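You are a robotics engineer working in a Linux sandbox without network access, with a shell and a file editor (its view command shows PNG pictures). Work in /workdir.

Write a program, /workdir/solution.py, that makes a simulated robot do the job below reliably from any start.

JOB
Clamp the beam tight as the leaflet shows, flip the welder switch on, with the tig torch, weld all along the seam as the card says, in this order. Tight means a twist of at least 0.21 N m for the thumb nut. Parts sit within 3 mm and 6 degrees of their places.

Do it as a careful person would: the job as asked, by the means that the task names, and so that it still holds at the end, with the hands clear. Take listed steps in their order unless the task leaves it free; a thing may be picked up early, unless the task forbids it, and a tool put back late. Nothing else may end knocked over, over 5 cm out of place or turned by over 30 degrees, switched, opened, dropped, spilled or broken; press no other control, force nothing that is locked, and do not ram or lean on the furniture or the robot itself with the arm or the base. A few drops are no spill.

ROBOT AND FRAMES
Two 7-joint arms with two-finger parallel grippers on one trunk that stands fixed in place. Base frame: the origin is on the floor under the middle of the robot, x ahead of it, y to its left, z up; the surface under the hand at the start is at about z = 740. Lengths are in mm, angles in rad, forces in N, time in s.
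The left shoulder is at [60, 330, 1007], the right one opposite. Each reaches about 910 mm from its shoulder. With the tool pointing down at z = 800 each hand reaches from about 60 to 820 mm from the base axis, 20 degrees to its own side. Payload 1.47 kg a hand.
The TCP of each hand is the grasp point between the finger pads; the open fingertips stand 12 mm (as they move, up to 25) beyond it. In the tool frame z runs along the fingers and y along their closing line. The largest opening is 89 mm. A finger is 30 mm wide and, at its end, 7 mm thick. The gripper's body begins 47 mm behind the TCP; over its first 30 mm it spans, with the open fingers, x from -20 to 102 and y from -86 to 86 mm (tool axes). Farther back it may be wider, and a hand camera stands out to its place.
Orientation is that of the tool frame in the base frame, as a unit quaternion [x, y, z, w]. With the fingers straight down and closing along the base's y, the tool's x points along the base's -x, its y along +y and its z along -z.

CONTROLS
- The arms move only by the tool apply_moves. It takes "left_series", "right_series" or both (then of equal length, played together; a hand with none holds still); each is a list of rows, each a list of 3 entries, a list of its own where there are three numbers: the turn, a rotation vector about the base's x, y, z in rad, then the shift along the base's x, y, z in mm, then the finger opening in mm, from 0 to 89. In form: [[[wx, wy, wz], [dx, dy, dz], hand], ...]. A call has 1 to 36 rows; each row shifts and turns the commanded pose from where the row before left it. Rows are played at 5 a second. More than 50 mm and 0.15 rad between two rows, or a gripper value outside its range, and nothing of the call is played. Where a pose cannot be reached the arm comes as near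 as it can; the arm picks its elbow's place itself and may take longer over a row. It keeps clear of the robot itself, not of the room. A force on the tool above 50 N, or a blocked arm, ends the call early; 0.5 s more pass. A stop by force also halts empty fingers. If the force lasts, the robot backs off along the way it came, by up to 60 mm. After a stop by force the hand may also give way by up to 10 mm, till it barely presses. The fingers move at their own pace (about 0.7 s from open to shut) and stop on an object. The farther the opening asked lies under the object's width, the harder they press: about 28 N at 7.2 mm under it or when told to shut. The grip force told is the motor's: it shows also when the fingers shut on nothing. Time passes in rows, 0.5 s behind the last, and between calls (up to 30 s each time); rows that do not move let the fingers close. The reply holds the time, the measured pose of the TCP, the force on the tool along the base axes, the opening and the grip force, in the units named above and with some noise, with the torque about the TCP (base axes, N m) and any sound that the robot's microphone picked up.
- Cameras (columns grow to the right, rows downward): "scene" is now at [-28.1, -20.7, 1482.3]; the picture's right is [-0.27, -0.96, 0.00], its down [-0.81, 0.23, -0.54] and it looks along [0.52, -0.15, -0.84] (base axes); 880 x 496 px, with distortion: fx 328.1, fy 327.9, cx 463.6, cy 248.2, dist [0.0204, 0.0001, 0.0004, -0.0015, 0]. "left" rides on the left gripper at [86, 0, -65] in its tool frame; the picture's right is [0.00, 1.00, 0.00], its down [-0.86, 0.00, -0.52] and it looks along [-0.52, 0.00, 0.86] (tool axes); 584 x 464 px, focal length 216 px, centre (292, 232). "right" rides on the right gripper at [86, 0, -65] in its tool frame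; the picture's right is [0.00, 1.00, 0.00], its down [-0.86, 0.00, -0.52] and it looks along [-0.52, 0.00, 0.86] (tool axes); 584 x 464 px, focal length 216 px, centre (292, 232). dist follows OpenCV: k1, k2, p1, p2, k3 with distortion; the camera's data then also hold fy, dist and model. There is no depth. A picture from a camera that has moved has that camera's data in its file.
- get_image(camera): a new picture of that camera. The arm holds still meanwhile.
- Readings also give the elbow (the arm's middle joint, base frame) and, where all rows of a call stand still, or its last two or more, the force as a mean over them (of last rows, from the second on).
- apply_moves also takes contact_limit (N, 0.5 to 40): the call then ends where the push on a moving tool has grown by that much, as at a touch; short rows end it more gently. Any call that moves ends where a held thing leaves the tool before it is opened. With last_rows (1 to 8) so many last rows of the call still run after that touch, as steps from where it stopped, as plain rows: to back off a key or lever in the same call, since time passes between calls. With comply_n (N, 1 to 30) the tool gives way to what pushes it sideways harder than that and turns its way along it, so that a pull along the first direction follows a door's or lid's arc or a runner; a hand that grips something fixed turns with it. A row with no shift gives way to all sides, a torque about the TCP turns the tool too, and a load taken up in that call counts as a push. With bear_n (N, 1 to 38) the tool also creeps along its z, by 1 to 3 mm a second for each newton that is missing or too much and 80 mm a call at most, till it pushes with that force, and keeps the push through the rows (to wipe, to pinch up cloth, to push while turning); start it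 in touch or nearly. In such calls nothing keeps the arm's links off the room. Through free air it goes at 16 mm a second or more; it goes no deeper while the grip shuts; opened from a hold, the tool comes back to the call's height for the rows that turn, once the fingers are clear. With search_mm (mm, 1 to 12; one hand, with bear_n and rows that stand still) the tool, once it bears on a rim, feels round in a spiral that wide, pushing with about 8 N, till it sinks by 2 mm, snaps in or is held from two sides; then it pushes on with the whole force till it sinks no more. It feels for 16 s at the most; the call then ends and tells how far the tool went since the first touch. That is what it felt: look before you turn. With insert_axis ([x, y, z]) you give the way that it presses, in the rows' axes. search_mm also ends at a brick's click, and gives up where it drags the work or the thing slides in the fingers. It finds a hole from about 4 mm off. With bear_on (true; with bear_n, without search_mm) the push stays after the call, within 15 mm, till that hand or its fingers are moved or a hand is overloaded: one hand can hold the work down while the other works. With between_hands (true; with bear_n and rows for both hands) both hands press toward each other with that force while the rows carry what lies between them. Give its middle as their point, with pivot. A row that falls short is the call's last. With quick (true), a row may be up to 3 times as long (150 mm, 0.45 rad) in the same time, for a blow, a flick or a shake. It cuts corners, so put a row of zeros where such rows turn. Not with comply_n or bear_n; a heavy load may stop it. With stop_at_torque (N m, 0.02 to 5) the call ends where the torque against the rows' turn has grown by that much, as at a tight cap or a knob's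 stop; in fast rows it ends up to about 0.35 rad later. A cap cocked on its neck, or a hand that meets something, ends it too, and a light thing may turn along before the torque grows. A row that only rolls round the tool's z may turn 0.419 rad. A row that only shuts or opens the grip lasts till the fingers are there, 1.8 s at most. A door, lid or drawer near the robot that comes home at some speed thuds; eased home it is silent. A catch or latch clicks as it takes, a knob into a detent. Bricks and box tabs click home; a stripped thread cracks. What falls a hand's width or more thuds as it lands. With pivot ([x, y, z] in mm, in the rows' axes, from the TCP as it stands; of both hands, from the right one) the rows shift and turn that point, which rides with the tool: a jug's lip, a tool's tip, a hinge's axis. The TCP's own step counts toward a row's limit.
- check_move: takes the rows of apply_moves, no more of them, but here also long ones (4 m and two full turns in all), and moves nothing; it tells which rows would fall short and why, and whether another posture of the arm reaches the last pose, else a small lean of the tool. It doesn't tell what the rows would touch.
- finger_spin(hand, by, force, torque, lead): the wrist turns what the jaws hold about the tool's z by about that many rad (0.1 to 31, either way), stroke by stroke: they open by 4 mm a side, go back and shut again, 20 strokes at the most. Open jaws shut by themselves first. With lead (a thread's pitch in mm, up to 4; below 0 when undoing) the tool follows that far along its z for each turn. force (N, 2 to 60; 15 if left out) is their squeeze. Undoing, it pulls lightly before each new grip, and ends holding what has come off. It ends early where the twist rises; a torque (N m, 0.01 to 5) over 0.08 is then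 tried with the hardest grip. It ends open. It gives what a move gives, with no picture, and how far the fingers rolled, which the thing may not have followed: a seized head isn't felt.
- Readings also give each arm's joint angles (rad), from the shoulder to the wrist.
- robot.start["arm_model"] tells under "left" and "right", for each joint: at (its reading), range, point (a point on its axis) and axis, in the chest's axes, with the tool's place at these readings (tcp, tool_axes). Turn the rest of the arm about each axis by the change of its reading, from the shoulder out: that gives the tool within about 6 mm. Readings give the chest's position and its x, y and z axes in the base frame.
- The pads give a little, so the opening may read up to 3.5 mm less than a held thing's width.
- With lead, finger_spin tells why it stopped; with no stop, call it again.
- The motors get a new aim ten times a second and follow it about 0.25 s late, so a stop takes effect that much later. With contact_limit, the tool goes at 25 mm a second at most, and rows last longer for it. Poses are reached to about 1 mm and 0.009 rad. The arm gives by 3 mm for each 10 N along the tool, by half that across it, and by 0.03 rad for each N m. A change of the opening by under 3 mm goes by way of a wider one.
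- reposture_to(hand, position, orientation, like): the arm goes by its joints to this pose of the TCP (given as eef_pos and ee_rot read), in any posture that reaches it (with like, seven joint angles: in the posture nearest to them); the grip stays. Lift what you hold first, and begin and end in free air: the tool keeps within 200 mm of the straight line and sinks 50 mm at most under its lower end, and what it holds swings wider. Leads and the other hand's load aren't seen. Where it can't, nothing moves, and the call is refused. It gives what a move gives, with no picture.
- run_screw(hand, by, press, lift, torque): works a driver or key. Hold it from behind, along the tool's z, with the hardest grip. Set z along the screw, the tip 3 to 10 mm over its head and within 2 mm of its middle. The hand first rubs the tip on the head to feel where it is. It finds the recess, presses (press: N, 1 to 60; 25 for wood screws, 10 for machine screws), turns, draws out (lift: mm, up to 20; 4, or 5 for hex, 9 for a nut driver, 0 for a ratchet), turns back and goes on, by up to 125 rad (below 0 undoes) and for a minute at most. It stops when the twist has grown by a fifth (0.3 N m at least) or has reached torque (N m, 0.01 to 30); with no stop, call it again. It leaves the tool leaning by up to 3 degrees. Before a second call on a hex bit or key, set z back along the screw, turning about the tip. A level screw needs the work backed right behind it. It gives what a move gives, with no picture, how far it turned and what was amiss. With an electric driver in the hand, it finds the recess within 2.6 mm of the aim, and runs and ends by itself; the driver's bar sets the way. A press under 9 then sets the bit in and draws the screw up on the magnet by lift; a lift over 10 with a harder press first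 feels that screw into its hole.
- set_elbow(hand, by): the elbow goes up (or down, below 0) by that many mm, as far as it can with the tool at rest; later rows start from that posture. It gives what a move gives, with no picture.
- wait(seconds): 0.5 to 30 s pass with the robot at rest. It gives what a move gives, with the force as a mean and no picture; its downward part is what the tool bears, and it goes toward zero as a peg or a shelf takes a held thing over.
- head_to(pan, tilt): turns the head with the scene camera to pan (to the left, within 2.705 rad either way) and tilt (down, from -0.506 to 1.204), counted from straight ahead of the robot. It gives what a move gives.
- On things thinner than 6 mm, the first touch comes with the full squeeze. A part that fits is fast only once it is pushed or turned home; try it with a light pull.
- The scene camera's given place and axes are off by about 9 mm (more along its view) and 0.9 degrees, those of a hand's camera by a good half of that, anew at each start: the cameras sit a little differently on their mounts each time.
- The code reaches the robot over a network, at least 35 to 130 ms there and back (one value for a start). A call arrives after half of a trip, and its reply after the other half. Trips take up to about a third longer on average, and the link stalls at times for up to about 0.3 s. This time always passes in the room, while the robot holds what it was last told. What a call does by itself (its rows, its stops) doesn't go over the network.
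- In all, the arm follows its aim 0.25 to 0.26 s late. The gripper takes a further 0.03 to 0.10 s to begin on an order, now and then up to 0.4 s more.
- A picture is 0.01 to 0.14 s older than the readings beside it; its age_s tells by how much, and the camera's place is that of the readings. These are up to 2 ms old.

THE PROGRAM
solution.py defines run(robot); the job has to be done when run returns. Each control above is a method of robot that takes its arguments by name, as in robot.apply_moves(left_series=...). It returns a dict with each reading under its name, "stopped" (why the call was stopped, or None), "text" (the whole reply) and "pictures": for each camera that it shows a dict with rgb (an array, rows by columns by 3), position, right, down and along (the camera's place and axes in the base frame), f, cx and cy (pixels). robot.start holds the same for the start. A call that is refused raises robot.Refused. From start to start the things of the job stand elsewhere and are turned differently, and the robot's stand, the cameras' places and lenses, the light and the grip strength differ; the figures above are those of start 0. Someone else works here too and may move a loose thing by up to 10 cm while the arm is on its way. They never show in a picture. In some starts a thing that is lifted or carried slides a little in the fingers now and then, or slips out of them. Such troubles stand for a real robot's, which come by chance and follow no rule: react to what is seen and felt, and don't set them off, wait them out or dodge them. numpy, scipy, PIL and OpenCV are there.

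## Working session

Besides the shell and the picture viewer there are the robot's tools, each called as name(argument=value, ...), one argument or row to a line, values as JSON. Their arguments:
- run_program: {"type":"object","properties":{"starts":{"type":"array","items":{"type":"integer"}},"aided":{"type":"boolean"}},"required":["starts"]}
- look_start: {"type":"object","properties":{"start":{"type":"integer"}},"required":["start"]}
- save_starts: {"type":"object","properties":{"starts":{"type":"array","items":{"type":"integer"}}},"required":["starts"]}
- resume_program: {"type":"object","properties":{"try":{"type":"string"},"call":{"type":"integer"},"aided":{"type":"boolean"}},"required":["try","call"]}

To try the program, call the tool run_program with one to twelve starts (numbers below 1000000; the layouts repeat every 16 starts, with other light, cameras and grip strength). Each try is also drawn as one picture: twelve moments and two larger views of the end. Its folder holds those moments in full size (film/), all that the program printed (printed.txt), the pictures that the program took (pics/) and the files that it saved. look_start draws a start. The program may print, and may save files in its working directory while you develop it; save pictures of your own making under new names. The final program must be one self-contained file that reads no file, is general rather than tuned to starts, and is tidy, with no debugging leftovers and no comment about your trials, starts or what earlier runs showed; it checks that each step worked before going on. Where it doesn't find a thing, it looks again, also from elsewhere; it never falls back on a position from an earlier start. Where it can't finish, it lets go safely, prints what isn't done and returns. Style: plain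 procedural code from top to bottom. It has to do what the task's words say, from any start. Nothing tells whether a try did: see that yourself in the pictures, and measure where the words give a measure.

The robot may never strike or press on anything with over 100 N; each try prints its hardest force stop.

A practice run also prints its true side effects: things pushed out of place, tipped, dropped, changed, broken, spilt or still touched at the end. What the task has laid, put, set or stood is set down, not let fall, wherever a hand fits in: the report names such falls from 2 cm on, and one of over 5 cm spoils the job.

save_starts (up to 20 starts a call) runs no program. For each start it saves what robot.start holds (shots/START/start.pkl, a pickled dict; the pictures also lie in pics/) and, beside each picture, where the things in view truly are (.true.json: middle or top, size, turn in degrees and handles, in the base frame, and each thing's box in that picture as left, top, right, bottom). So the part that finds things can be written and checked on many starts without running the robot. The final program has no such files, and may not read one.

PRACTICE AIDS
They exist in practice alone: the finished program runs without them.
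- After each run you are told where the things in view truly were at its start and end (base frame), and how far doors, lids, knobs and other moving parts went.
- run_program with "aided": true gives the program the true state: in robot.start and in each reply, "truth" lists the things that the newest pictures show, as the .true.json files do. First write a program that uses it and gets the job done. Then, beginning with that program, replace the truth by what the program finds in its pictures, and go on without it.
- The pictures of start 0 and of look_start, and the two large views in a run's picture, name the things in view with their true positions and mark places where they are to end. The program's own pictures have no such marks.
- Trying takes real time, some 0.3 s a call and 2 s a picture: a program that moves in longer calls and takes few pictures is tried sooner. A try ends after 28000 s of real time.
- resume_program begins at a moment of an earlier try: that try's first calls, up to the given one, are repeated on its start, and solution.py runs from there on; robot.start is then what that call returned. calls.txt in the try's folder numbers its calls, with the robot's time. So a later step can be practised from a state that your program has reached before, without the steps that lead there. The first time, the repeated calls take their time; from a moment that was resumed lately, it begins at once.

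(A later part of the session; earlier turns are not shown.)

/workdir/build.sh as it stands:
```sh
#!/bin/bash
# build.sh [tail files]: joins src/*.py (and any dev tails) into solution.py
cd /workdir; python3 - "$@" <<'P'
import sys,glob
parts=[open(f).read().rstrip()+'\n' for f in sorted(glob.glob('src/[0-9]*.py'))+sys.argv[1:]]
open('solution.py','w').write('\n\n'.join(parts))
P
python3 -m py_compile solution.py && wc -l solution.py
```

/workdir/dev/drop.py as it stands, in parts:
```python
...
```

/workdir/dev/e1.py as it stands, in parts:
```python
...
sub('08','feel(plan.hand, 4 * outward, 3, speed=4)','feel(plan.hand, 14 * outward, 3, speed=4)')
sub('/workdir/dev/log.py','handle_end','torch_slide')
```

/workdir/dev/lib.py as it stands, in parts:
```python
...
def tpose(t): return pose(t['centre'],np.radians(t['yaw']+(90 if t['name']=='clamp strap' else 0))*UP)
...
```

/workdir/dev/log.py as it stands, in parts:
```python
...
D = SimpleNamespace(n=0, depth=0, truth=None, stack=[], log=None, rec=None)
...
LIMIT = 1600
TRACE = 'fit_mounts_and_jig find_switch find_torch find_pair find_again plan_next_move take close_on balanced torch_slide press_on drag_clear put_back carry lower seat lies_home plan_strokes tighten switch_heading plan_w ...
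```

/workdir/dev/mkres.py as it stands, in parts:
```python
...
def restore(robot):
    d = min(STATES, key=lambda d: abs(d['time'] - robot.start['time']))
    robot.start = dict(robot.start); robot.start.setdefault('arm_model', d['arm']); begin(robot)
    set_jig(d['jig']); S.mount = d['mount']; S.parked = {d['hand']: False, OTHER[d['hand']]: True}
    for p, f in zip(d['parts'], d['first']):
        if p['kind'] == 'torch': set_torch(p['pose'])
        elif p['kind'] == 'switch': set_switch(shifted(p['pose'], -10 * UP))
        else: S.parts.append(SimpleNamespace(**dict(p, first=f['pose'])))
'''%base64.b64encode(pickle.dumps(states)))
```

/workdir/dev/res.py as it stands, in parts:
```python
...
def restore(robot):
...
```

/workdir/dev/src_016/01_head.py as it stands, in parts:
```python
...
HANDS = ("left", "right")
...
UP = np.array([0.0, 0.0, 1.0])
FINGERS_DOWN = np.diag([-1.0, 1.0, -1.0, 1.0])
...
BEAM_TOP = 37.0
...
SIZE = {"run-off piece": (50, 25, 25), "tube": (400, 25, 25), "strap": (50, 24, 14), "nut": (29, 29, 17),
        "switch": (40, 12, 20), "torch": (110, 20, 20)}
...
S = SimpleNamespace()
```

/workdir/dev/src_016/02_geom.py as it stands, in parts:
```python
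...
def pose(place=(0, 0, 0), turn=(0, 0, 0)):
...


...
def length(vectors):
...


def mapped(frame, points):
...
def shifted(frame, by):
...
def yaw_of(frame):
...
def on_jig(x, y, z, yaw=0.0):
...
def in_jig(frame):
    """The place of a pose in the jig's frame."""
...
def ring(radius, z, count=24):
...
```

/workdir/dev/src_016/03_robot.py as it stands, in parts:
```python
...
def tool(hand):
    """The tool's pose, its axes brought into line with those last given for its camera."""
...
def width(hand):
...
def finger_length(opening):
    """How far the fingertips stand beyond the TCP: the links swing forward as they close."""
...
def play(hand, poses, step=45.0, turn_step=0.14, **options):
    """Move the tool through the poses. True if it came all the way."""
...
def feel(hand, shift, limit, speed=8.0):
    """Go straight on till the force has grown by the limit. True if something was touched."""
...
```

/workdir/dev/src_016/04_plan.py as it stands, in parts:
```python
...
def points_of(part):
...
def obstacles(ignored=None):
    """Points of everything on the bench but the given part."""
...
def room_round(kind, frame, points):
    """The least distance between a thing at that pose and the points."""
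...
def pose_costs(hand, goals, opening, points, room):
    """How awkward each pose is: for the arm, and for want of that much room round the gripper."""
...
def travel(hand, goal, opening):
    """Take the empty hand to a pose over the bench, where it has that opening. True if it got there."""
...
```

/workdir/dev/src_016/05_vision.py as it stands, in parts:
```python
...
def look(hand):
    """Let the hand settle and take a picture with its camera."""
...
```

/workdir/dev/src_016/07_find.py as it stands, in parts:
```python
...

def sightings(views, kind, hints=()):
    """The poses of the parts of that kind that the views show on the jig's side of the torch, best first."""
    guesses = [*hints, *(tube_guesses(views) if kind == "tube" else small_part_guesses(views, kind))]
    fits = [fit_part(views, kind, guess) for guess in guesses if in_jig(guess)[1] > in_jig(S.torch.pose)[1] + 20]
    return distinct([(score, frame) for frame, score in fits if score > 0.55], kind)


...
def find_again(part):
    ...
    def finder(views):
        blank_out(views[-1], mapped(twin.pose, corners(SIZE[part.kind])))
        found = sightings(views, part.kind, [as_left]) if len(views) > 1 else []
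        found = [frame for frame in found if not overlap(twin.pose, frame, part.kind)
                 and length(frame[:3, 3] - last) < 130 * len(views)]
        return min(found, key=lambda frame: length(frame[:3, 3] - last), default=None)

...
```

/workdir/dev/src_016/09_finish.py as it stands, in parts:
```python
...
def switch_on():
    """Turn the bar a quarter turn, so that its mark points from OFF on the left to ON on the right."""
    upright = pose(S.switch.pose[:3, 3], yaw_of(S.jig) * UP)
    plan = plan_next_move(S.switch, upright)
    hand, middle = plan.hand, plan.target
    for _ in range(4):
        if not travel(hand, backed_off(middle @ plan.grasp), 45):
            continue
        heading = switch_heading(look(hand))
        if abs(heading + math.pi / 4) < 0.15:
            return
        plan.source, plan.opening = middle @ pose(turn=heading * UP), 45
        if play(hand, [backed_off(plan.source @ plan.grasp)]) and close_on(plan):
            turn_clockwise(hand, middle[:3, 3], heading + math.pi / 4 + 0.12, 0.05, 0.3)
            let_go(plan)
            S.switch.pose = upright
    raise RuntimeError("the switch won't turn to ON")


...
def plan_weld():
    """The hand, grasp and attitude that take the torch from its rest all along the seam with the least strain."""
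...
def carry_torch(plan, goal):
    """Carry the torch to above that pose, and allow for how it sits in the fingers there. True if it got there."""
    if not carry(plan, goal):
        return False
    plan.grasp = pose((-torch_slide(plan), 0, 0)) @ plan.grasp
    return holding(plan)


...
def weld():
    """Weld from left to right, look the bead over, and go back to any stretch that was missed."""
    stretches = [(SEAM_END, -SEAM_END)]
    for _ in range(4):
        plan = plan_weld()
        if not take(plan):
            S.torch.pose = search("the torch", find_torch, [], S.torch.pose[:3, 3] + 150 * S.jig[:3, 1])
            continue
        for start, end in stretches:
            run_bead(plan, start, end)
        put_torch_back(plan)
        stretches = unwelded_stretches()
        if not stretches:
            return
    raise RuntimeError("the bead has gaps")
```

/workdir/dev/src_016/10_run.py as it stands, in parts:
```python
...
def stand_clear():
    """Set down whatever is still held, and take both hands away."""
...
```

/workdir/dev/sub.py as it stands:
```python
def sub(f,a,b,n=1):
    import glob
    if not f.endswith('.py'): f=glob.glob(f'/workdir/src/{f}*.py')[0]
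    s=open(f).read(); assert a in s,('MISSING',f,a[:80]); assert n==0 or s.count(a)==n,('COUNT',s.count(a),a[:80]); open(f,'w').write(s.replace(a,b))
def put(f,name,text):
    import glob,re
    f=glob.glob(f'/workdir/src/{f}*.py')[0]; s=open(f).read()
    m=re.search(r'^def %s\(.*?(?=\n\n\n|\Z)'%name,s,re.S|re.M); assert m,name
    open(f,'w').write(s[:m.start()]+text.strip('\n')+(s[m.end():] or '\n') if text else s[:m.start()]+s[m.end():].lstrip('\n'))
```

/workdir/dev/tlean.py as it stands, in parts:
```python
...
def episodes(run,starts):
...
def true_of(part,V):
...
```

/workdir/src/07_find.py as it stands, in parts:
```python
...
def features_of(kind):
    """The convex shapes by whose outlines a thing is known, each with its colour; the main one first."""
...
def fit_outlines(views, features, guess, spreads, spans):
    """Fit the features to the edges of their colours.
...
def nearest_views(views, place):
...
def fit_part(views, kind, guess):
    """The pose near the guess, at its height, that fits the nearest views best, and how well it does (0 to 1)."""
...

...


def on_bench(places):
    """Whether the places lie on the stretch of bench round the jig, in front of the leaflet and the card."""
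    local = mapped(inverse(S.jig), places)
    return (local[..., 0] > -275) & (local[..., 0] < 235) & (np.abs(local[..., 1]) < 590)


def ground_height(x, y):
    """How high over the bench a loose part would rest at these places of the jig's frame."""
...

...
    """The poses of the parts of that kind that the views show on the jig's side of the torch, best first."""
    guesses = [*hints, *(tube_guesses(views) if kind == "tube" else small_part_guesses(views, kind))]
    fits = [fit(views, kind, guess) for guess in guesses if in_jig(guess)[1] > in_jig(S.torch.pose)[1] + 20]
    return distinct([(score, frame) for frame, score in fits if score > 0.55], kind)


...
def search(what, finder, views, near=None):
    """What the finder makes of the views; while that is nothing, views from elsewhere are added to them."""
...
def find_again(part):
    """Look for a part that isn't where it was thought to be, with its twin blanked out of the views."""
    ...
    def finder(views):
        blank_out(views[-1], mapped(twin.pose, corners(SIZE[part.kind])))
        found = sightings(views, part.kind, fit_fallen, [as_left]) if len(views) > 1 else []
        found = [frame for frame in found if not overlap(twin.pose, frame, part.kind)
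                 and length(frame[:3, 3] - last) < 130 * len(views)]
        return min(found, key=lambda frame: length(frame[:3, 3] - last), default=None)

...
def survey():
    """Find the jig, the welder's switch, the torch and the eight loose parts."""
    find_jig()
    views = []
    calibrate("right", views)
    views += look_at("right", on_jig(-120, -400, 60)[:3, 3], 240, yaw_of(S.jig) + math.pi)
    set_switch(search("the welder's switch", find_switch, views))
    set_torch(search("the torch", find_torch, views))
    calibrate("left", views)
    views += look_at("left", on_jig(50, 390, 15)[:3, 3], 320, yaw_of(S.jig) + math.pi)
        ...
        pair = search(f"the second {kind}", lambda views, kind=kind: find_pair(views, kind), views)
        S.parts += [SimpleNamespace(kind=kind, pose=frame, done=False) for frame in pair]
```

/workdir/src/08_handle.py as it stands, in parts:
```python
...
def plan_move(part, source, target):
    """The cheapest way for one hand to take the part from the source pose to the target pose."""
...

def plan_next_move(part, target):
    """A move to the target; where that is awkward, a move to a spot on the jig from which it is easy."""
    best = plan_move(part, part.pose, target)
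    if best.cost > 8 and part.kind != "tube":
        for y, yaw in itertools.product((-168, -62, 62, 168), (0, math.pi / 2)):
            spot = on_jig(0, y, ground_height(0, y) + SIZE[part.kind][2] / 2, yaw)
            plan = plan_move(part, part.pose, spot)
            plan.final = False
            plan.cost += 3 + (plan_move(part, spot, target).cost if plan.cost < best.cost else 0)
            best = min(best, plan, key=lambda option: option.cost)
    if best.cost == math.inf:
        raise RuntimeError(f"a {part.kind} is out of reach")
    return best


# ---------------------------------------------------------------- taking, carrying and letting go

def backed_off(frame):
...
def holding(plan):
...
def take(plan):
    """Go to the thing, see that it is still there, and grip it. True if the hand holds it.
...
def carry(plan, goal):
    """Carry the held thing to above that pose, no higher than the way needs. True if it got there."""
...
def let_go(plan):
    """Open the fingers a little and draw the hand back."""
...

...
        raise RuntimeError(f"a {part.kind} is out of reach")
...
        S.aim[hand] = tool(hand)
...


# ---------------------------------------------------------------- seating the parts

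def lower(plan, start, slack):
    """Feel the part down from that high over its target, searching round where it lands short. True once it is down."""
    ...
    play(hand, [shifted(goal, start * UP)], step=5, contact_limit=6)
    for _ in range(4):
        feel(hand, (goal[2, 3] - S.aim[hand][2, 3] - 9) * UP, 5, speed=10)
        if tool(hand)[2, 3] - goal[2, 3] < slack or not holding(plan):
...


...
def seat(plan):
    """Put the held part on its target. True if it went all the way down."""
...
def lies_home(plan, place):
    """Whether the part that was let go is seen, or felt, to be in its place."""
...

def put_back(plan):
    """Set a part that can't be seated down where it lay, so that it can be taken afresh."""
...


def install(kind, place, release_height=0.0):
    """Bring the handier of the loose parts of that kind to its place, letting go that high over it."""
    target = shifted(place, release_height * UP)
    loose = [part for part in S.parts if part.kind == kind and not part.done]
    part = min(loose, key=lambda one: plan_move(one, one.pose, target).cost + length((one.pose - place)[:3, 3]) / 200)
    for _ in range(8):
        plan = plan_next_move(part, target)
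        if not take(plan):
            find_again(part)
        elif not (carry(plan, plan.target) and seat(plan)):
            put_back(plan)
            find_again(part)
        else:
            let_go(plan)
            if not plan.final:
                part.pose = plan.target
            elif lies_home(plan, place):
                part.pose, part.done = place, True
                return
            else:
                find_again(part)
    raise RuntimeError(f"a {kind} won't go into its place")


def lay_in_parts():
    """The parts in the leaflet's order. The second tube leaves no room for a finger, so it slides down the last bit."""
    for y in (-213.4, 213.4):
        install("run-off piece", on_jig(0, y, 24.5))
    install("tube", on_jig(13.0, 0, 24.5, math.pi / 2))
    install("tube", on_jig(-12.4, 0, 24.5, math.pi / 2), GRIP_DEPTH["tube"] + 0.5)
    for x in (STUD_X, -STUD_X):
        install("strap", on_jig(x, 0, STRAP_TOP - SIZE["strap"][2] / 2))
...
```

```bash
cd /workdir/dev && cat > e3.py <<'E'
from sub import *
sub('07','''def on_bench(places):''','''def fit_fallen(views, kind, guess):
    """As fit_part, but the part may lie on top of something or lean on it, where that fits clearly better."""
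    fits, views = [fit_part(views, kind, guess)], nearest_views(views, guess[:3, 3])
    roll, pitch = (0, 0.05) if kind == "tube" else (0.5, 0.5)
    starts = ((20, 0, 0), (8, roll, 0), (8, -roll, 0), (12, 0, pitch), (12, 0, -pitch))
    for rise, *tilt in starts if views and fits[0][1] < 0.85 else ():
        frame, score = fit_outlines(views, features_of(kind), guess @ pose(rise * UP, (*tilt, 0)),
                                    (10, 10, 10, roll, pitch, 0.5 * (kind != "nut")), (6, 4, 2))
        if frame[2, 3] > S.jig[2, 3] + SIZE[kind][2] / 2:
            fits.append((frame, score - 0.15))
    return max(fits, key=lambda fit: fit[1])


def on_bench(places):''')
sub('07','def sightings(views, kind, hints=()):','def sightings(views, kind, fit=fit_part, hints=()):')
sub('07','fits = [fit_part(views, kind, guess) for guess in guesses if in_jig','fits = [fit(views, kind, guess) for guess in guesses if in_jig')
sub('07','sightings(views, part.kind, [as_left])','sightings(views, part.kind, fit_fallen, [as_left])')
sub('08','''# ---------------------------------------------------------------- seating the parts
''','''def press_on(part, spot, pull=0 * UP):
    """Set the shut fingertips on the part near that spot, and drag them by the pull. Returns the height felt."""
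    points, goals, costs = obstacles(part), [], []
    for heading, pitch in itertools.product(np.radians(range(0, 360, 30)), (0, -0.3, 0.3, -0.6, 0.6)):
        frame = pose(spot, (yaw_of(part.pose) + heading) * UP) @ pose(turn=(0, pitch, 0)) @ FINGERS_DOWN
        goals.append(frame @ pose((15 * np.sign(pitch), 0, -finger_length(2))))
        costs.append(4 * abs(pitch) + 0.5 * abs(math.cos(heading)))
    costs = np.array([sum(pose_costs(hand, [shifted(goal, by) for goal in goals], 2, points, 6) for by in (0 * UP, pull))
                      + costs + 0.7 * S.parked[hand] for hand in HANDS])
    hand, goal = HANDS[costs.min(1).argmin()], goals[costs.min(0).argmin()]
    if costs.min() == math.inf or not travel(hand, shifted(goal, 42 * UP), 2):
        raise RuntimeError(f"a {part.kind} is out of reach")
    touched = feel(hand, -60 * UP, 4, speed=12)
    height = spot[2] - S.jig[2, 3] + tool(hand)[2, 3] - goal[2, 3]
    if touched and pull.any():
        play(hand, [shifted(S.aim[hand], pull)], step=2, bear_n=5, contact_limit=15)
        S.aim[hand] = tool(hand)
    play(hand, [shifted(S.aim[hand], 50 * UP)], step=15)
    return height


# ---------------------------------------------------------------- seating the parts
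''')
sub('/workdir/dev/log.py','torch_slide','torch_slide press_on drag_clear')
E
python3 e3.py; cat > t.py <<'E'
import lib
from tlean import *
seen=set()
for s,part,V in episodes(15,eval(sys.argv[1])):
    t=true_of(part,V)
    if t and tuple(t['centre']) in seen: continue
    if t: seen.add(tuple(t['centre']))
    used=[]
    def mv(near=None):
        for v in V: used.append(v); yield v
    lib.more_views=mv; t0=time.time(); last=in_jig(part.pose)
    try: find_again(part); r=str(in_jig(part.pose).round())+' tilt %.0f'%np.degrees(np.arccos(min(1,part.pose[2,2])))
    except RuntimeError as e: r='LOST'
    if not t or r=='LOST' or length(part.pose[:3,3]-t['centre'])>2.5 or part.pose[2,2]<0.99999 or len(used)>2: print(s,V[0].n,part.kind,'last',last.round(),'true',t and in_jig(tpose(t)).round(),'->',r,len(used),'%.1fs'%(time.time()-t0))
E
for a in '[0,1]' '[2,4]' '[6,9]' '[10,11]'; do python3 t.py $a & done; wait
```

```text
0 18 run-off piece last [-80. -25.  64.] true [-138.   99.   24.] -> [-137.   99.   21.] tilt 23 2 2.6s
1 29 tube last [-12.  -0.  87.] true None -> [-101.  -19.   12.] tilt 0 2 1.3s
1 32 strap last [-59. 213.  55.] true None -> [-120.  346.    7.] tilt 0 2 0.6s
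1 50 nut last [-41.  -0.  84.] true [-415.   -6. -732.] -> LOST 12 5.9s
6 29 tube last [-13.  -1.  87.] true [-13.  -5.  41.] -> [-13.  -4.  24.] tilt 0 2 1.1s
9 29 tube last [-11.  -1.  89.] true [-16. -11.  41.] -> [205. 330.  12.] tilt 0 5 5.6s
10 30 tube last [15.  1. 66.] true [-59.  16.  54.] -> [-61.  18.  50.] tilt 1 2 1.2s
10 34 tube last [-12.  -0.  86.] true [-16.  -1.  29.] -> [-22.   8.  24.] tilt 0 2 1.3s
10 36 tube last [-22.   8.  24.] true [-16.  -1.  30.] -> [-23.   8.  24.] tilt 0 2 1.4s
11 32 strap last [43.  2. 84.] true None -> [40. 28. 33.] tilt 37 2 0.6s
11 35 strap last [38. 31. 19.] true None -> [40. 27. 35.] tilt 35 2 0.5s
11 38 strap last [39. 29. 19.] true None -> [40. 28. 34.] tilt 37 2 0.5s
11 41 strap last [38. 29. 19.] true None -> [41. 28. 34.] tilt 37 2 0.4s
11 44 strap last [38. 29. 19.] true None -> [41. 28. 34.] tilt 37 2 0.5s
11 47 strap last [38. 29. 19.] true None -> [40. 28. 34.] tilt 37 2 0.5s
11 50 strap last [39. 30. 19.] true None -> [41. 28. 34.] tilt 37 2 0.5s
11 53 strap last [39. 29. 19.] true None -> [41. 28. 34.] tilt 37 2 0.4s
2 18 run-off piece last [   0. -212.   50.] true [  -6. -140.   24.] -> [  -6. -139.   24.] tilt 0 4 12.1s
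2 34 tube last [-65.   9.  87.] true None -> [-183.   30.   12.] tilt 0 2 1.3s
2 36 tube last [-182.   30.   49.] true None -> [-182.   32.   12.] tilt 0 2 0.8s
2 39 strap last [ -2. 166.  54.] true None -> [-39. 300.   7.] tilt 0 2 0.4s
4 27 tube last [13. -0. 66.] true [-8.  5. 37.] -> [-9.  6. 35.] tilt 4 2 0.6s
```

```bash
cd /workdir && cat > dev/t1.py <<'E'
def tr(tag):
    print(tag, [(in_jig(pose(t['centre'])).round(), t['yaw']) for t in D.truth or [] if t['name'] == 'long box tube'])
def trial(robot):
    restore(robot)
    tube = next(p for p in S.parts if p.kind == 'tube' and not p.done)
    across, along = S.jig[:3, 0], S.jig[:3, 1]
    look('left'); tr('start')
    for i in range(4):
        h = [press_on(tube, on_jig(-14, y, 50)[:3, 3]) for y in (-70, 70)]
        print('heights', np.array(h))
        if max(h) < 40: break
        if abs(h[0] - h[1]) > 4:
            s = np.sign(h[0] - h[1])
            press_on(tube, on_jig(-14, 45, 50)[:3, 3], 20 * s * along); tr('along')
        else:
            press_on(tube, on_jig(-14, 45, 50)[:3, 3], 25 * across); tr('across')
    stand_clear()
E
./build.sh dev/log.py dev/res.py dev/t1.py
```

```text
1598 solution.py
```

resume_program(
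  try="015_start6",
  call=188,
  aided=true,
)

```text
start 6: the program ran to its end; ended at 356 s after 30 calls; force stops 0; side effects: none; picture: runs/017_start6/film.png
truly, at the start (base frame, mm): long box tube middle [271.0, -44.0, 752.0], turned -96.0 degrees; run-off piece middle [541.0, 369.0, 752.0], turned -83.0 degrees; clamp strap middle [368.0, 301.0, 747.0], turned 137.0 degrees; long box tube middle [344.0, -2.0, 752.0], turned -93.0 degrees; run-off piece middle [345.0, 442.0, 752.0], turned 108.0 degrees; clamp strap middle [538.0, 294.0, 747.0], turned -39.0 degrees; thumb nut middle [344.0, 365.0, 748.0], turned -80.0 degrees; thumb nut middle [443.0, 377.0, 748.0], turned 73.0 degrees; welder switch middle [400.0, -460.0, 791.0], turned to 0.0 degrees (shut 0.0, open 90.0); tig torch middle [374.0, -345.0, 804.0], turned 0.0 degrees; beam jig middle [465.0, -20.0, 772.0], turned -90.0 degrees
truly, at the end (base frame, mm): long box tube middle [453.0, -19.0, 764.0], turned -90.0 degrees; run-off piece middle [466.0, -234.0, 764.0], turned -180.0 degrees; clamp strap middle [368.0, 301.0, 747.0], turned 137.0 degrees; long box tube middle [478.0, -19.0, 764.0], turned -90.0 degrees; run-off piece middle [465.0, 194.0, 764.0], turned -180.0 degrees; clamp strap middle [538.0, 294.0, 747.0], turned -39.0 degrees; thumb nut middle [344.0, 365.0, 748.0], turned -80.0 degrees; thumb nut middle [443.0, 377.0, 748.0], turned 73.0 degrees; welder switch middle [400.0, -460.0, 791.0], turned to 0.0 degrees (shut 0.0, open 90.0); tig torch middle [374.0, -345.0, 804.0], turned 0.0 degrees; beam jig middle [465.0, -20.0, 772.0], turned -90.0 degrees; end plate middle [450.0, 845.0, 766.0], turned 0.0 degrees
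truly, parts that move: welder switch turns from 0 (shut) to 90 (open) degrees: 0 at the start, 0 to 0 on the way, 0 at the end
start [(array([-13.,  -5.,  41.]), -89.0), (array([13.,  1., 24.]), -90.0)]
heights [60.85 52.45]
along [(array([-12.,   1.,  24.]), -90.0), (array([13.,  1., 24.]), -90.0)]
heights [37.15 37.15]
END robot time 355.9 calls 30 views 1 real 76 wall 19:58:49
```

resume_program(
  try="015_start10",
  call=220,
  aided=true,
)

```text
start 10: the program ran to its end; ended at 480 s after 68 calls; force stops 0; side effects: none; picture: runs/018_start10/film.png
truly, at the start (base frame, mm): long box tube middle [274.0, -21.0, 752.0], turned -84.0 degrees; run-off piece middle [447.0, 452.0, 752.0], turned -168.0 degrees; clamp strap middle [574.0, 266.0, 747.0], turned 159.0 degrees; long box tube middle [352.0, 56.0, 752.0], turned -87.0 degrees; run-off piece middle [259.0, 400.0, 752.0], turned -140.0 degrees; clamp strap middle [414.0, 360.0, 747.0], turned 134.0 degrees; thumb nut middle [543.0, 454.0, 748.0], turned 54.0 degrees; thumb nut middle [647.0, 102.0, 748.0], turned -61.0 degrees; welder switch middle [400.0, -410.0, 791.0], turned to 0.0 degrees (shut 0.0, open 90.0); tig torch middle [374.0, -295.0, 804.0], turned 0.0 degrees; beam jig middle [465.0, 30.0, 772.0], turned -90.0 degrees
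truly, at the end (base frame, mm): long box tube middle [450.0, 29.0, 769.0], turned -90.0 degrees; run-off piece middle [465.0, -184.0, 764.0], turned -180.0 degrees; clamp strap middle [574.0, 266.0, 747.0], turned 159.0 degrees; long box tube middle [478.0, 30.0, 765.0], turned -90.0 degrees; run-off piece middle [465.0, 244.0, 764.0], turned -180.0 degrees; clamp strap middle [414.0, 360.0, 747.0], turned 134.0 degrees; thumb nut middle [543.0, 454.0, 748.0], turned 54.0 degrees; thumb nut middle [647.0, 102.0, 748.0], turned -61.0 degrees; welder switch middle [400.0, -410.0, 791.0], turned to 0.0 degrees (shut 0.0, open 90.0); tig torch middle [374.0, -295.0, 804.0], turned 0.0 degrees; beam jig middle [465.0, 30.0, 772.0], turned -90.0 degrees
truly, parts that move: welder switch turns from 0 (shut) to 90 (open) degrees: 0 at the start, 0 to 0 on the way, 0 at the end
start [(array([-16.,  -1.,  29.]), -90.0), (array([13.,  0., 25.]), -90.0)]
heights [45.85 45.85]
across [(array([-15.,  -1.,  29.]), -90.0), (array([13.,  0., 25.]), -90.0)]
heights [45.75 45.65]
across [(array([-15.,  -1.,  29.]), -90.0), (array([13.,  0., 25.]), -90.0)]
heights [45.55 45.45]
across [(array([-15.,  -1.,  29.]), -90.0), (array([13.,  0., 25.]), -90.0)]
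heights [45.65 45.55]
across [(array([-15.,  -1.,  29.]), -90.0), (array([13.,  0., 25.]), -90.0)]
END robot time 479.8 calls 68 views 1 real 181 wall 20:10:11
```

```bash
cd /workdir && dev/lg 18 10 160 | head -12; cat > dev/t1.py <<'E'
def tr(tag):
    print(tag, [(in_jig(pose(t['centre'])).round(), t['yaw'], t.get('size')) for t in D.truth or [] if t['name'] == 'long box tube'])
def trial(robot):
    restore(robot)
    tube = next(p for p in S.parts if p.kind == 'tube' and not p.done)
    across, along = S.jig[:3, 0], S.jig[:3, 1]
    look('left'); tr('start')
    for x, pull in ((-8, -20), (-8, -20), (-40, 35), (-40, 35)):
        print(press_on(tube, on_jig(x, 65, 46)[:3, 3], pull * across)); tr((x, pull))
    stand_clear()
E
./build.sh dev/log.py dev/res.py dev/t1.py
```

```text
 347.1   #6 r22 CONTACT F [0.4, 0.4, -0.3] T [-0.03, 0.01, -0.03] w 0.9 at [-14.26 -71.27  70.2 ]
 348.5  press_on {tube <-12.3 -0.3 85.8|89.9 0.0 -0.2>} [450.84 -40.12 790.  ] -> 45.85 
 358.3   #11 r21 CONTACT F [-0.6, -0.6, 0.7] T [0.0, 0.0, -0.02] w 1.5 at [-13.76  69.43  70.2 ]
 359.8  press_on {tube <-12.3 -0.3 85.8|89.9 0.0 -0.2>} [450.89  99.88 790.  ] -> 45.85 
 368.0   #16 r21 CONTACT F [0.3, -0.9, -0.7] T [-0.02, 0.0, 0.0] w 1.5 at [-13.66  44.83  70.2 ]
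 372.6  press_on {tube <-12.3 -0.3 85.8|89.9 0.0 -0.2>} [450.88  74.88 790.  ] [25.   -0.01  0.  ] -> 45.85 
 382.2   #22 r21 CONTACT F [-0.1, -0.2, 0.6] T [0.01, -0.01, -0.04] w 1.5 at [-14.36 -71.87  70.1 ]
 383.8  press_on {tube <-12.3 -0.3 85.8|89.9 0.0 -0.2>} [450.84 -40.12 790.  ] -> 45.75 
 393.4   #27 r21 CONTACT F [0.3, 0.5, 0.3] T [0.03, -0.02, 0.0] w 1.5 at [-13.46  70.83  70.  ]
 394.9  press_on {tube <-12.3 -0.3 85.8|89.9 0.0 -0.2>} [450.89  99.88 790.  ] -> 45.65 
 403.0   #32 r21 CONTACT F [-0.5, 2.6, 2.3] T [0.07, 0.0, 0.0] w 1.5 at [-13.96  44.33  70.  ]
 407.6  press_on {tube <-12.3 -0.3 85.8|89.9 0.0 -0.2>} [450.88  74.88 790.  ] [25.   -0.01  0.  ] -> 45.65 
1591 solution.py
```

resume_program(
  try="015_start10",
  call=220,
  aided=true,
)

```text
start 10: the program ran to its end; ended at 389 s after 28 calls; force stops 0; side effects: none; picture: runs/019_start10/film.png
truly, at the start (base frame, mm): long box tube middle [274.0, -21.0, 752.0], turned -84.0 degrees; run-off piece middle [447.0, 452.0, 752.0], turned -168.0 degrees; clamp strap middle [574.0, 266.0, 747.0], turned 159.0 degrees; long box tube middle [352.0, 56.0, 752.0], turned -87.0 degrees; run-off piece middle [259.0, 400.0, 752.0], turned -140.0 degrees; clamp strap middle [414.0, 360.0, 747.0], turned 134.0 degrees; thumb nut middle [543.0, 454.0, 748.0], turned 54.0 degrees; thumb nut middle [647.0, 102.0, 748.0], turned -61.0 degrees; welder switch middle [400.0, -410.0, 791.0], turned to 0.0 degrees (shut 0.0, open 90.0); tig torch middle [374.0, -295.0, 804.0], turned 0.0 degrees; beam jig middle [465.0, 30.0, 772.0], turned -90.0 degrees
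truly, at the end (base frame, mm): long box tube middle [450.0, 29.0, 769.0], turned -90.0 degrees; run-off piece middle [465.0, -184.0, 764.0], turned -180.0 degrees; clamp strap middle [574.0, 266.0, 747.0], turned 159.0 degrees; long box tube middle [478.0, 30.0, 765.0], turned -90.0 degrees; run-off piece middle [465.0, 244.0, 764.0], turned -180.0 degrees; clamp strap middle [414.0, 360.0, 747.0], turned 134.0 degrees; thumb nut middle [543.0, 454.0, 748.0], turned 54.0 degrees; thumb nut middle [647.0, 102.0, 748.0], turned -61.0 degrees; welder switch middle [400.0, -410.0, 791.0], turned to 0.0 degrees (shut 0.0, open 90.0); tig torch middle [374.0, -295.0, 804.0], turned 0.0 degrees; beam jig middle [465.0, 30.0, 772.0], turned -90.0 degrees
truly, parts that move: welder switch turns from 0 (shut) to 90 (open) degrees: 0 at the start, 0 to 0 on the way, 0 at the end
start [(array([-16.,  -1.,  29.]), -90.0, [400.0, 25.0, 25.0]), (array([13.,  0., 25.]), -90.0, [400.0, 25.0, 25.0])]
45.75124885899572
(-8, -20) [(array([-15.,  -1.,  30.]), -90.0, [400.0, 25.0, 25.0]), (array([13.,  0., 25.]), -90.0, [400.0, 25.0, 25.0])]
45.951248858995655
(-8, -20) [(array([-15.,  -1.,  30.]), -90.0, [400.0, 25.0, 25.0]), (array([13.,  0., 25.]), -90.0, [400.0, 25.0, 25.0])]
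37.05124885899568
(-40, 35) [(array([-15.,  -1.,  30.]), -90.0, [400.0, 25.0, 25.0]), (array([13.,  0., 25.]), -90.0, [400.0, 25.0, 25.0])]
36.451248858995655
(-40, 35) [(array([-15.,  -1.,  29.]), -90.0, [400.0, 25.0, 25.0]), (array([13.,  0., 25.]), -90.0, [400.0, 25.0, 25.0])]
END robot time 388.8 calls 28 views 1 real 67 wall 20:16:19
```

```bash
cd /workdir && cat > dev/t1.py <<'E'
def tr(tag):
    print(tag, [(in_jig(pose(t['centre'])).round(), t['yaw']) for t in D.truth or [] if t['name'] == 'long box tube'])
def trial(robot):
    restore(robot)
    tube = next(p for p in S.parts if p.kind == 'tube' and not p.done)
    look('left'); tr('start')
    plan = plan_move(tube, on_jig(-15.5, 55, 29.5, math.pi / 2) @ pose(turn=(-0.7, 0, 0)), on_jig(-12.4, 55, 36.5, math.pi / 2))
    print(plan.cost, plan.hand, plan.opening, plan.grasp[:3, 3])
    print(take(plan), width(plan.hand)); tr('taken')
    print(play(plan.hand, [plan.target @ plan.grasp], turn_step=0.04, contact_limit=20)); tr('turned')
    let_go(plan); tr('let go')
    stand_clear()
E
./build.sh dev/log.py dev/res.py dev/t1.py
```

```text
1593 solution.py
```

resume_program(
  try="015_start10",
  call=220,
  aided=true,
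)

```text
start 10: the program ran to its end; ended at 365 s after 15 calls; force stops 0; side effects: none; picture: runs/020_start10/film.png
truly, at the start (base frame, mm): long box tube middle [274.0, -21.0, 752.0], turned -84.0 degrees; run-off piece middle [447.0, 452.0, 752.0], turned -168.0 degrees; clamp strap middle [574.0, 266.0, 747.0], turned 159.0 degrees; long box tube middle [352.0, 56.0, 752.0], turned -87.0 degrees; run-off piece middle [259.0, 400.0, 752.0], turned -140.0 degrees; clamp strap middle [414.0, 360.0, 747.0], turned 134.0 degrees; thumb nut middle [543.0, 454.0, 748.0], turned 54.0 degrees; thumb nut middle [647.0, 102.0, 748.0], turned -61.0 degrees; welder switch middle [400.0, -410.0, 791.0], turned to 0.0 degrees (shut 0.0, open 90.0); tig torch middle [374.0, -295.0, 804.0], turned 0.0 degrees; beam jig middle [465.0, 30.0, 772.0], turned -90.0 degrees
truly, at the end (base frame, mm): long box tube middle [453.0, 31.0, 764.0], turned -90.0 degrees; run-off piece middle [465.0, -184.0, 764.0], turned -180.0 degrees; clamp strap middle [574.0, 266.0, 747.0], turned 159.0 degrees; long box tube middle [478.0, 30.0, 764.0], turned -90.0 degrees; run-off piece middle [465.0, 244.0, 764.0], turned -180.0 degrees; clamp strap middle [414.0, 360.0, 747.0], turned 134.0 degrees; thumb nut middle [543.0, 454.0, 748.0], turned 54.0 degrees; thumb nut middle [647.0, 102.0, 748.0], turned -61.0 degrees; welder switch middle [400.0, -410.0, 791.0], turned to 0.0 degrees (shut 0.0, open 90.0); tig torch middle [374.0, -295.0, 804.0], turned 0.0 degrees; beam jig middle [465.0, 30.0, 772.0], turned -90.0 degrees
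truly, parts that move: welder switch turns from 0 (shut) to 90 (open) degrees: 0 at the start, 0 to 0 on the way, 0 at the end
start [(array([-16.,  -1.,  29.]), -90.0), (array([13.,  0., 25.]), -90.0)]
3.7322565116055815 right 47 [-25.09   0.    28.05]
True 25.5
taken [(array([-16.,  -1.,  30.]), -90.0), (array([13.,  0., 24.]), -90.0)]
True
turned [(array([-12.,   0.,  34.]), -90.0), (array([13.,  0., 24.]), -90.0)]
let go [(array([-12.,   1.,  24.]), -90.0), (array([13.,  0., 24.]), -90.0)]
END robot time 364.5 calls 15 views 1 real 43 wall 20:17:58
```

```bash
cd /workdir/dev && cat > e4.py <<'E'
from sub import *
put('08','plan_next_move','''
def plan_next_move(part, target):
    """A move to the target; where that is awkward or the part lies askew, one to a spot from which it is easy."""
    is_tube = part.kind == "tube"
    askew = part.pose[2, 2] < 0.995 or is_tube and in_jig(part.pose)[2] > 15
    best = SimpleNamespace(cost=math.inf) if askew else plan_move(part, part.pose, target)
    spots = [part.first_pose] if askew else []
    if best.cost > 8 and not is_tube:
        spots += [on_jig(0, y, ground_height(0, y) + SIZE[part.kind][2] / 2, yaw)
                  for y in (-168, -62, 62, 168) for yaw in (0, math.pi / 2)]
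    for spot in spots:
        plan = plan_move(part, part.pose, spot)
        plan.final = False
        plan.cost += 3 + (plan_move(part, spot, target).cost if plan.cost < best.cost else 0)
        best = min(best, plan, key=lambda option: option.cost)
    return best
''')
sub('07','SimpleNamespace(kind=kind, pose=frame, done=False) for frame in pair','SimpleNamespace(kind=kind, pose=frame, first_pose=frame, done=False) for frame in pair')
s=open('/workdir/src/08_handle.py').read()
a=s.index('def press_on('); b=s.index('# ---------------------------------------------------------------- seating the parts')
press=s[a:b]; s=s[:a]+s[b:]
s=s.replace('def put_back(plan):','# ---------------------------------------------------------------- parts that have gone astray\n\ndef put_back(plan):')
s=s.replace('def install(',press+'''def drag_clear(part):
    """Drag a part that the fingers can't get round the way that gives it most room."""
    middle, points = part.pose[:3, 3], obstacles(part)
    standing = points[points[:, 2] > points_of(part)[:, 2].min() + 4]

    def gain(pull):
        rooms = [room_round(part.kind, shifted(part.pose, share * pull), standing) for share in (0.2, 0.4, 0.7, 1)]
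        return np.minimum(rooms, 20).sum() + 100 * on_bench(middle + 2 * pull) - length(middle + pull - S.chest) / 20

    press_on(part, mapped(part.pose, SIZE[part.kind][2] / 2 * UP), max(ring(35, 0), key=gain))


def work_tube_home(tube, place):
    """Bring a second tube that has fallen on its gap down into it. True once it is felt to lie there.

    With one end up on a run-off piece it is dragged toward the other; wedged on an edge, it is twisted square.
    """
    for _ in range(4):
        right, left = (press_on(tube, mapped(place, (x, 0, 25))) - BEAM_TOP for x in (-70, 70))
        if min(right, left) < -3 or max(right, left) < 3:
            return min(right, left) > -3
        if abs(right - left) > 4:
            press_on(tube, mapped(place, (45, 0, 25)), 20 * np.sign(right - left) * place[:3, 0])
            continue
        plan = plan_move(tube, place @ pose((55, 3, 5), (-0.7, 0, 0)), place @ pose((55, 0, 12)))
        if left > 11 or plan.cost == math.inf or not take(plan):
            return False
        play(plan.hand, [plan.target @ plan.grasp], turn_step=0.04, contact_limit=20)
        let_go(plan)
    return False


# ---------------------------------------------------------------- laying the parts in

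def install(''')
open('/workdir/src/08_handle.py','w').write(s)
put('08','install','''
def install(kind, place, release_height=0.0):
    """Bring the handier of the loose parts of that kind to its place, letting go that high over it."""
    target, misses = shifted(place, release_height * UP), 0
    loose = [part for part in S.parts if part.kind == kind and not part.done]
    part = min(loose, key=lambda one: plan_move(one, one.pose, target).cost + length((one.pose - place)[:3, 3]) / 200)
    for _ in range(12):
        plan = plan_next_move(part, target)
        if plan.cost == math.inf or misses == 2:
            drag_clear(part)
            misses = 0
        elif not take(plan):
            misses += 1
        elif not (carry(plan, plan.target) and seat(plan)):
            put_back(plan)
            misses = 0
        else:
            let_go(plan)
            misses = 0
            if plan.final and lies_home(plan, place):
                break
            if not plan.final and kind != "tube":
                part.pose = plan.target
                continue
        if release_height and length((part.pose - place)[:2, 3]) < 60 and work_tube_home(part, place):
            break
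        find_again(part)
    else:
        raise RuntimeError(f"a {kind} won't go into its place")
    part.pose, part.done = place, True
''')
sub('09','''    plan = plan_next_move(S.switch, upright)
''','''    plan = plan_move(S.switch, upright, upright)
    if plan.cost == math.inf:
        raise RuntimeError("the switch is out of reach")
''')
put('09','put_torch_back','''
def find_torch_again():
    S.torch.pose = search("the torch in its rest", find_torch, [], S.torch.pose[:3, 3] + 150 * S.jig[:3, 1])


def put_torch_back(plan):
    """Lay the torch in its rest, and see that it lies there."""
    plan.target = plan.source
    if carry_torch(plan, plan.target):
        lower(plan, 16, 9)
    elif holding(plan):
        raise RuntimeError("the torch can't be brought back to its rest")
    let_go(plan)
    S.torch.pose, score = fit_part([look(plan.hand)], "torch", plan.target)
    if score < 0.4 or length((S.torch.pose - plan.target)[:3, 3]) > 10:
        find_torch_again()
''')
sub('09','''    if not carry(plan, goal):
        return False
    plan.grasp''','''    if not (holding(plan) and carry(plan, goal)):
        return False
    plan.grasp''')
sub('09','''            S.torch.pose = search("the torch", find_torch, [], S.torch.pose[:3, 3] + 150 * S.jig[:3, 1])
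''','''            find_torch_again()
''')
sub('09','''    for _ in range(4):
        plan = plan_weld()''','''    for _ in range(7):
        plan = plan_weld()''')
sub('/workdir/dev/log.py','drag_clear','drag_clear work_tube_home find_torch_again')
sub('/workdir/dev/mkres.py','first=f[','first_pose=f[')
E
python3 e4.py; cd ..; ./build.sh dev/log.py dev/drop.py
```

```text
1644 solution.py
```

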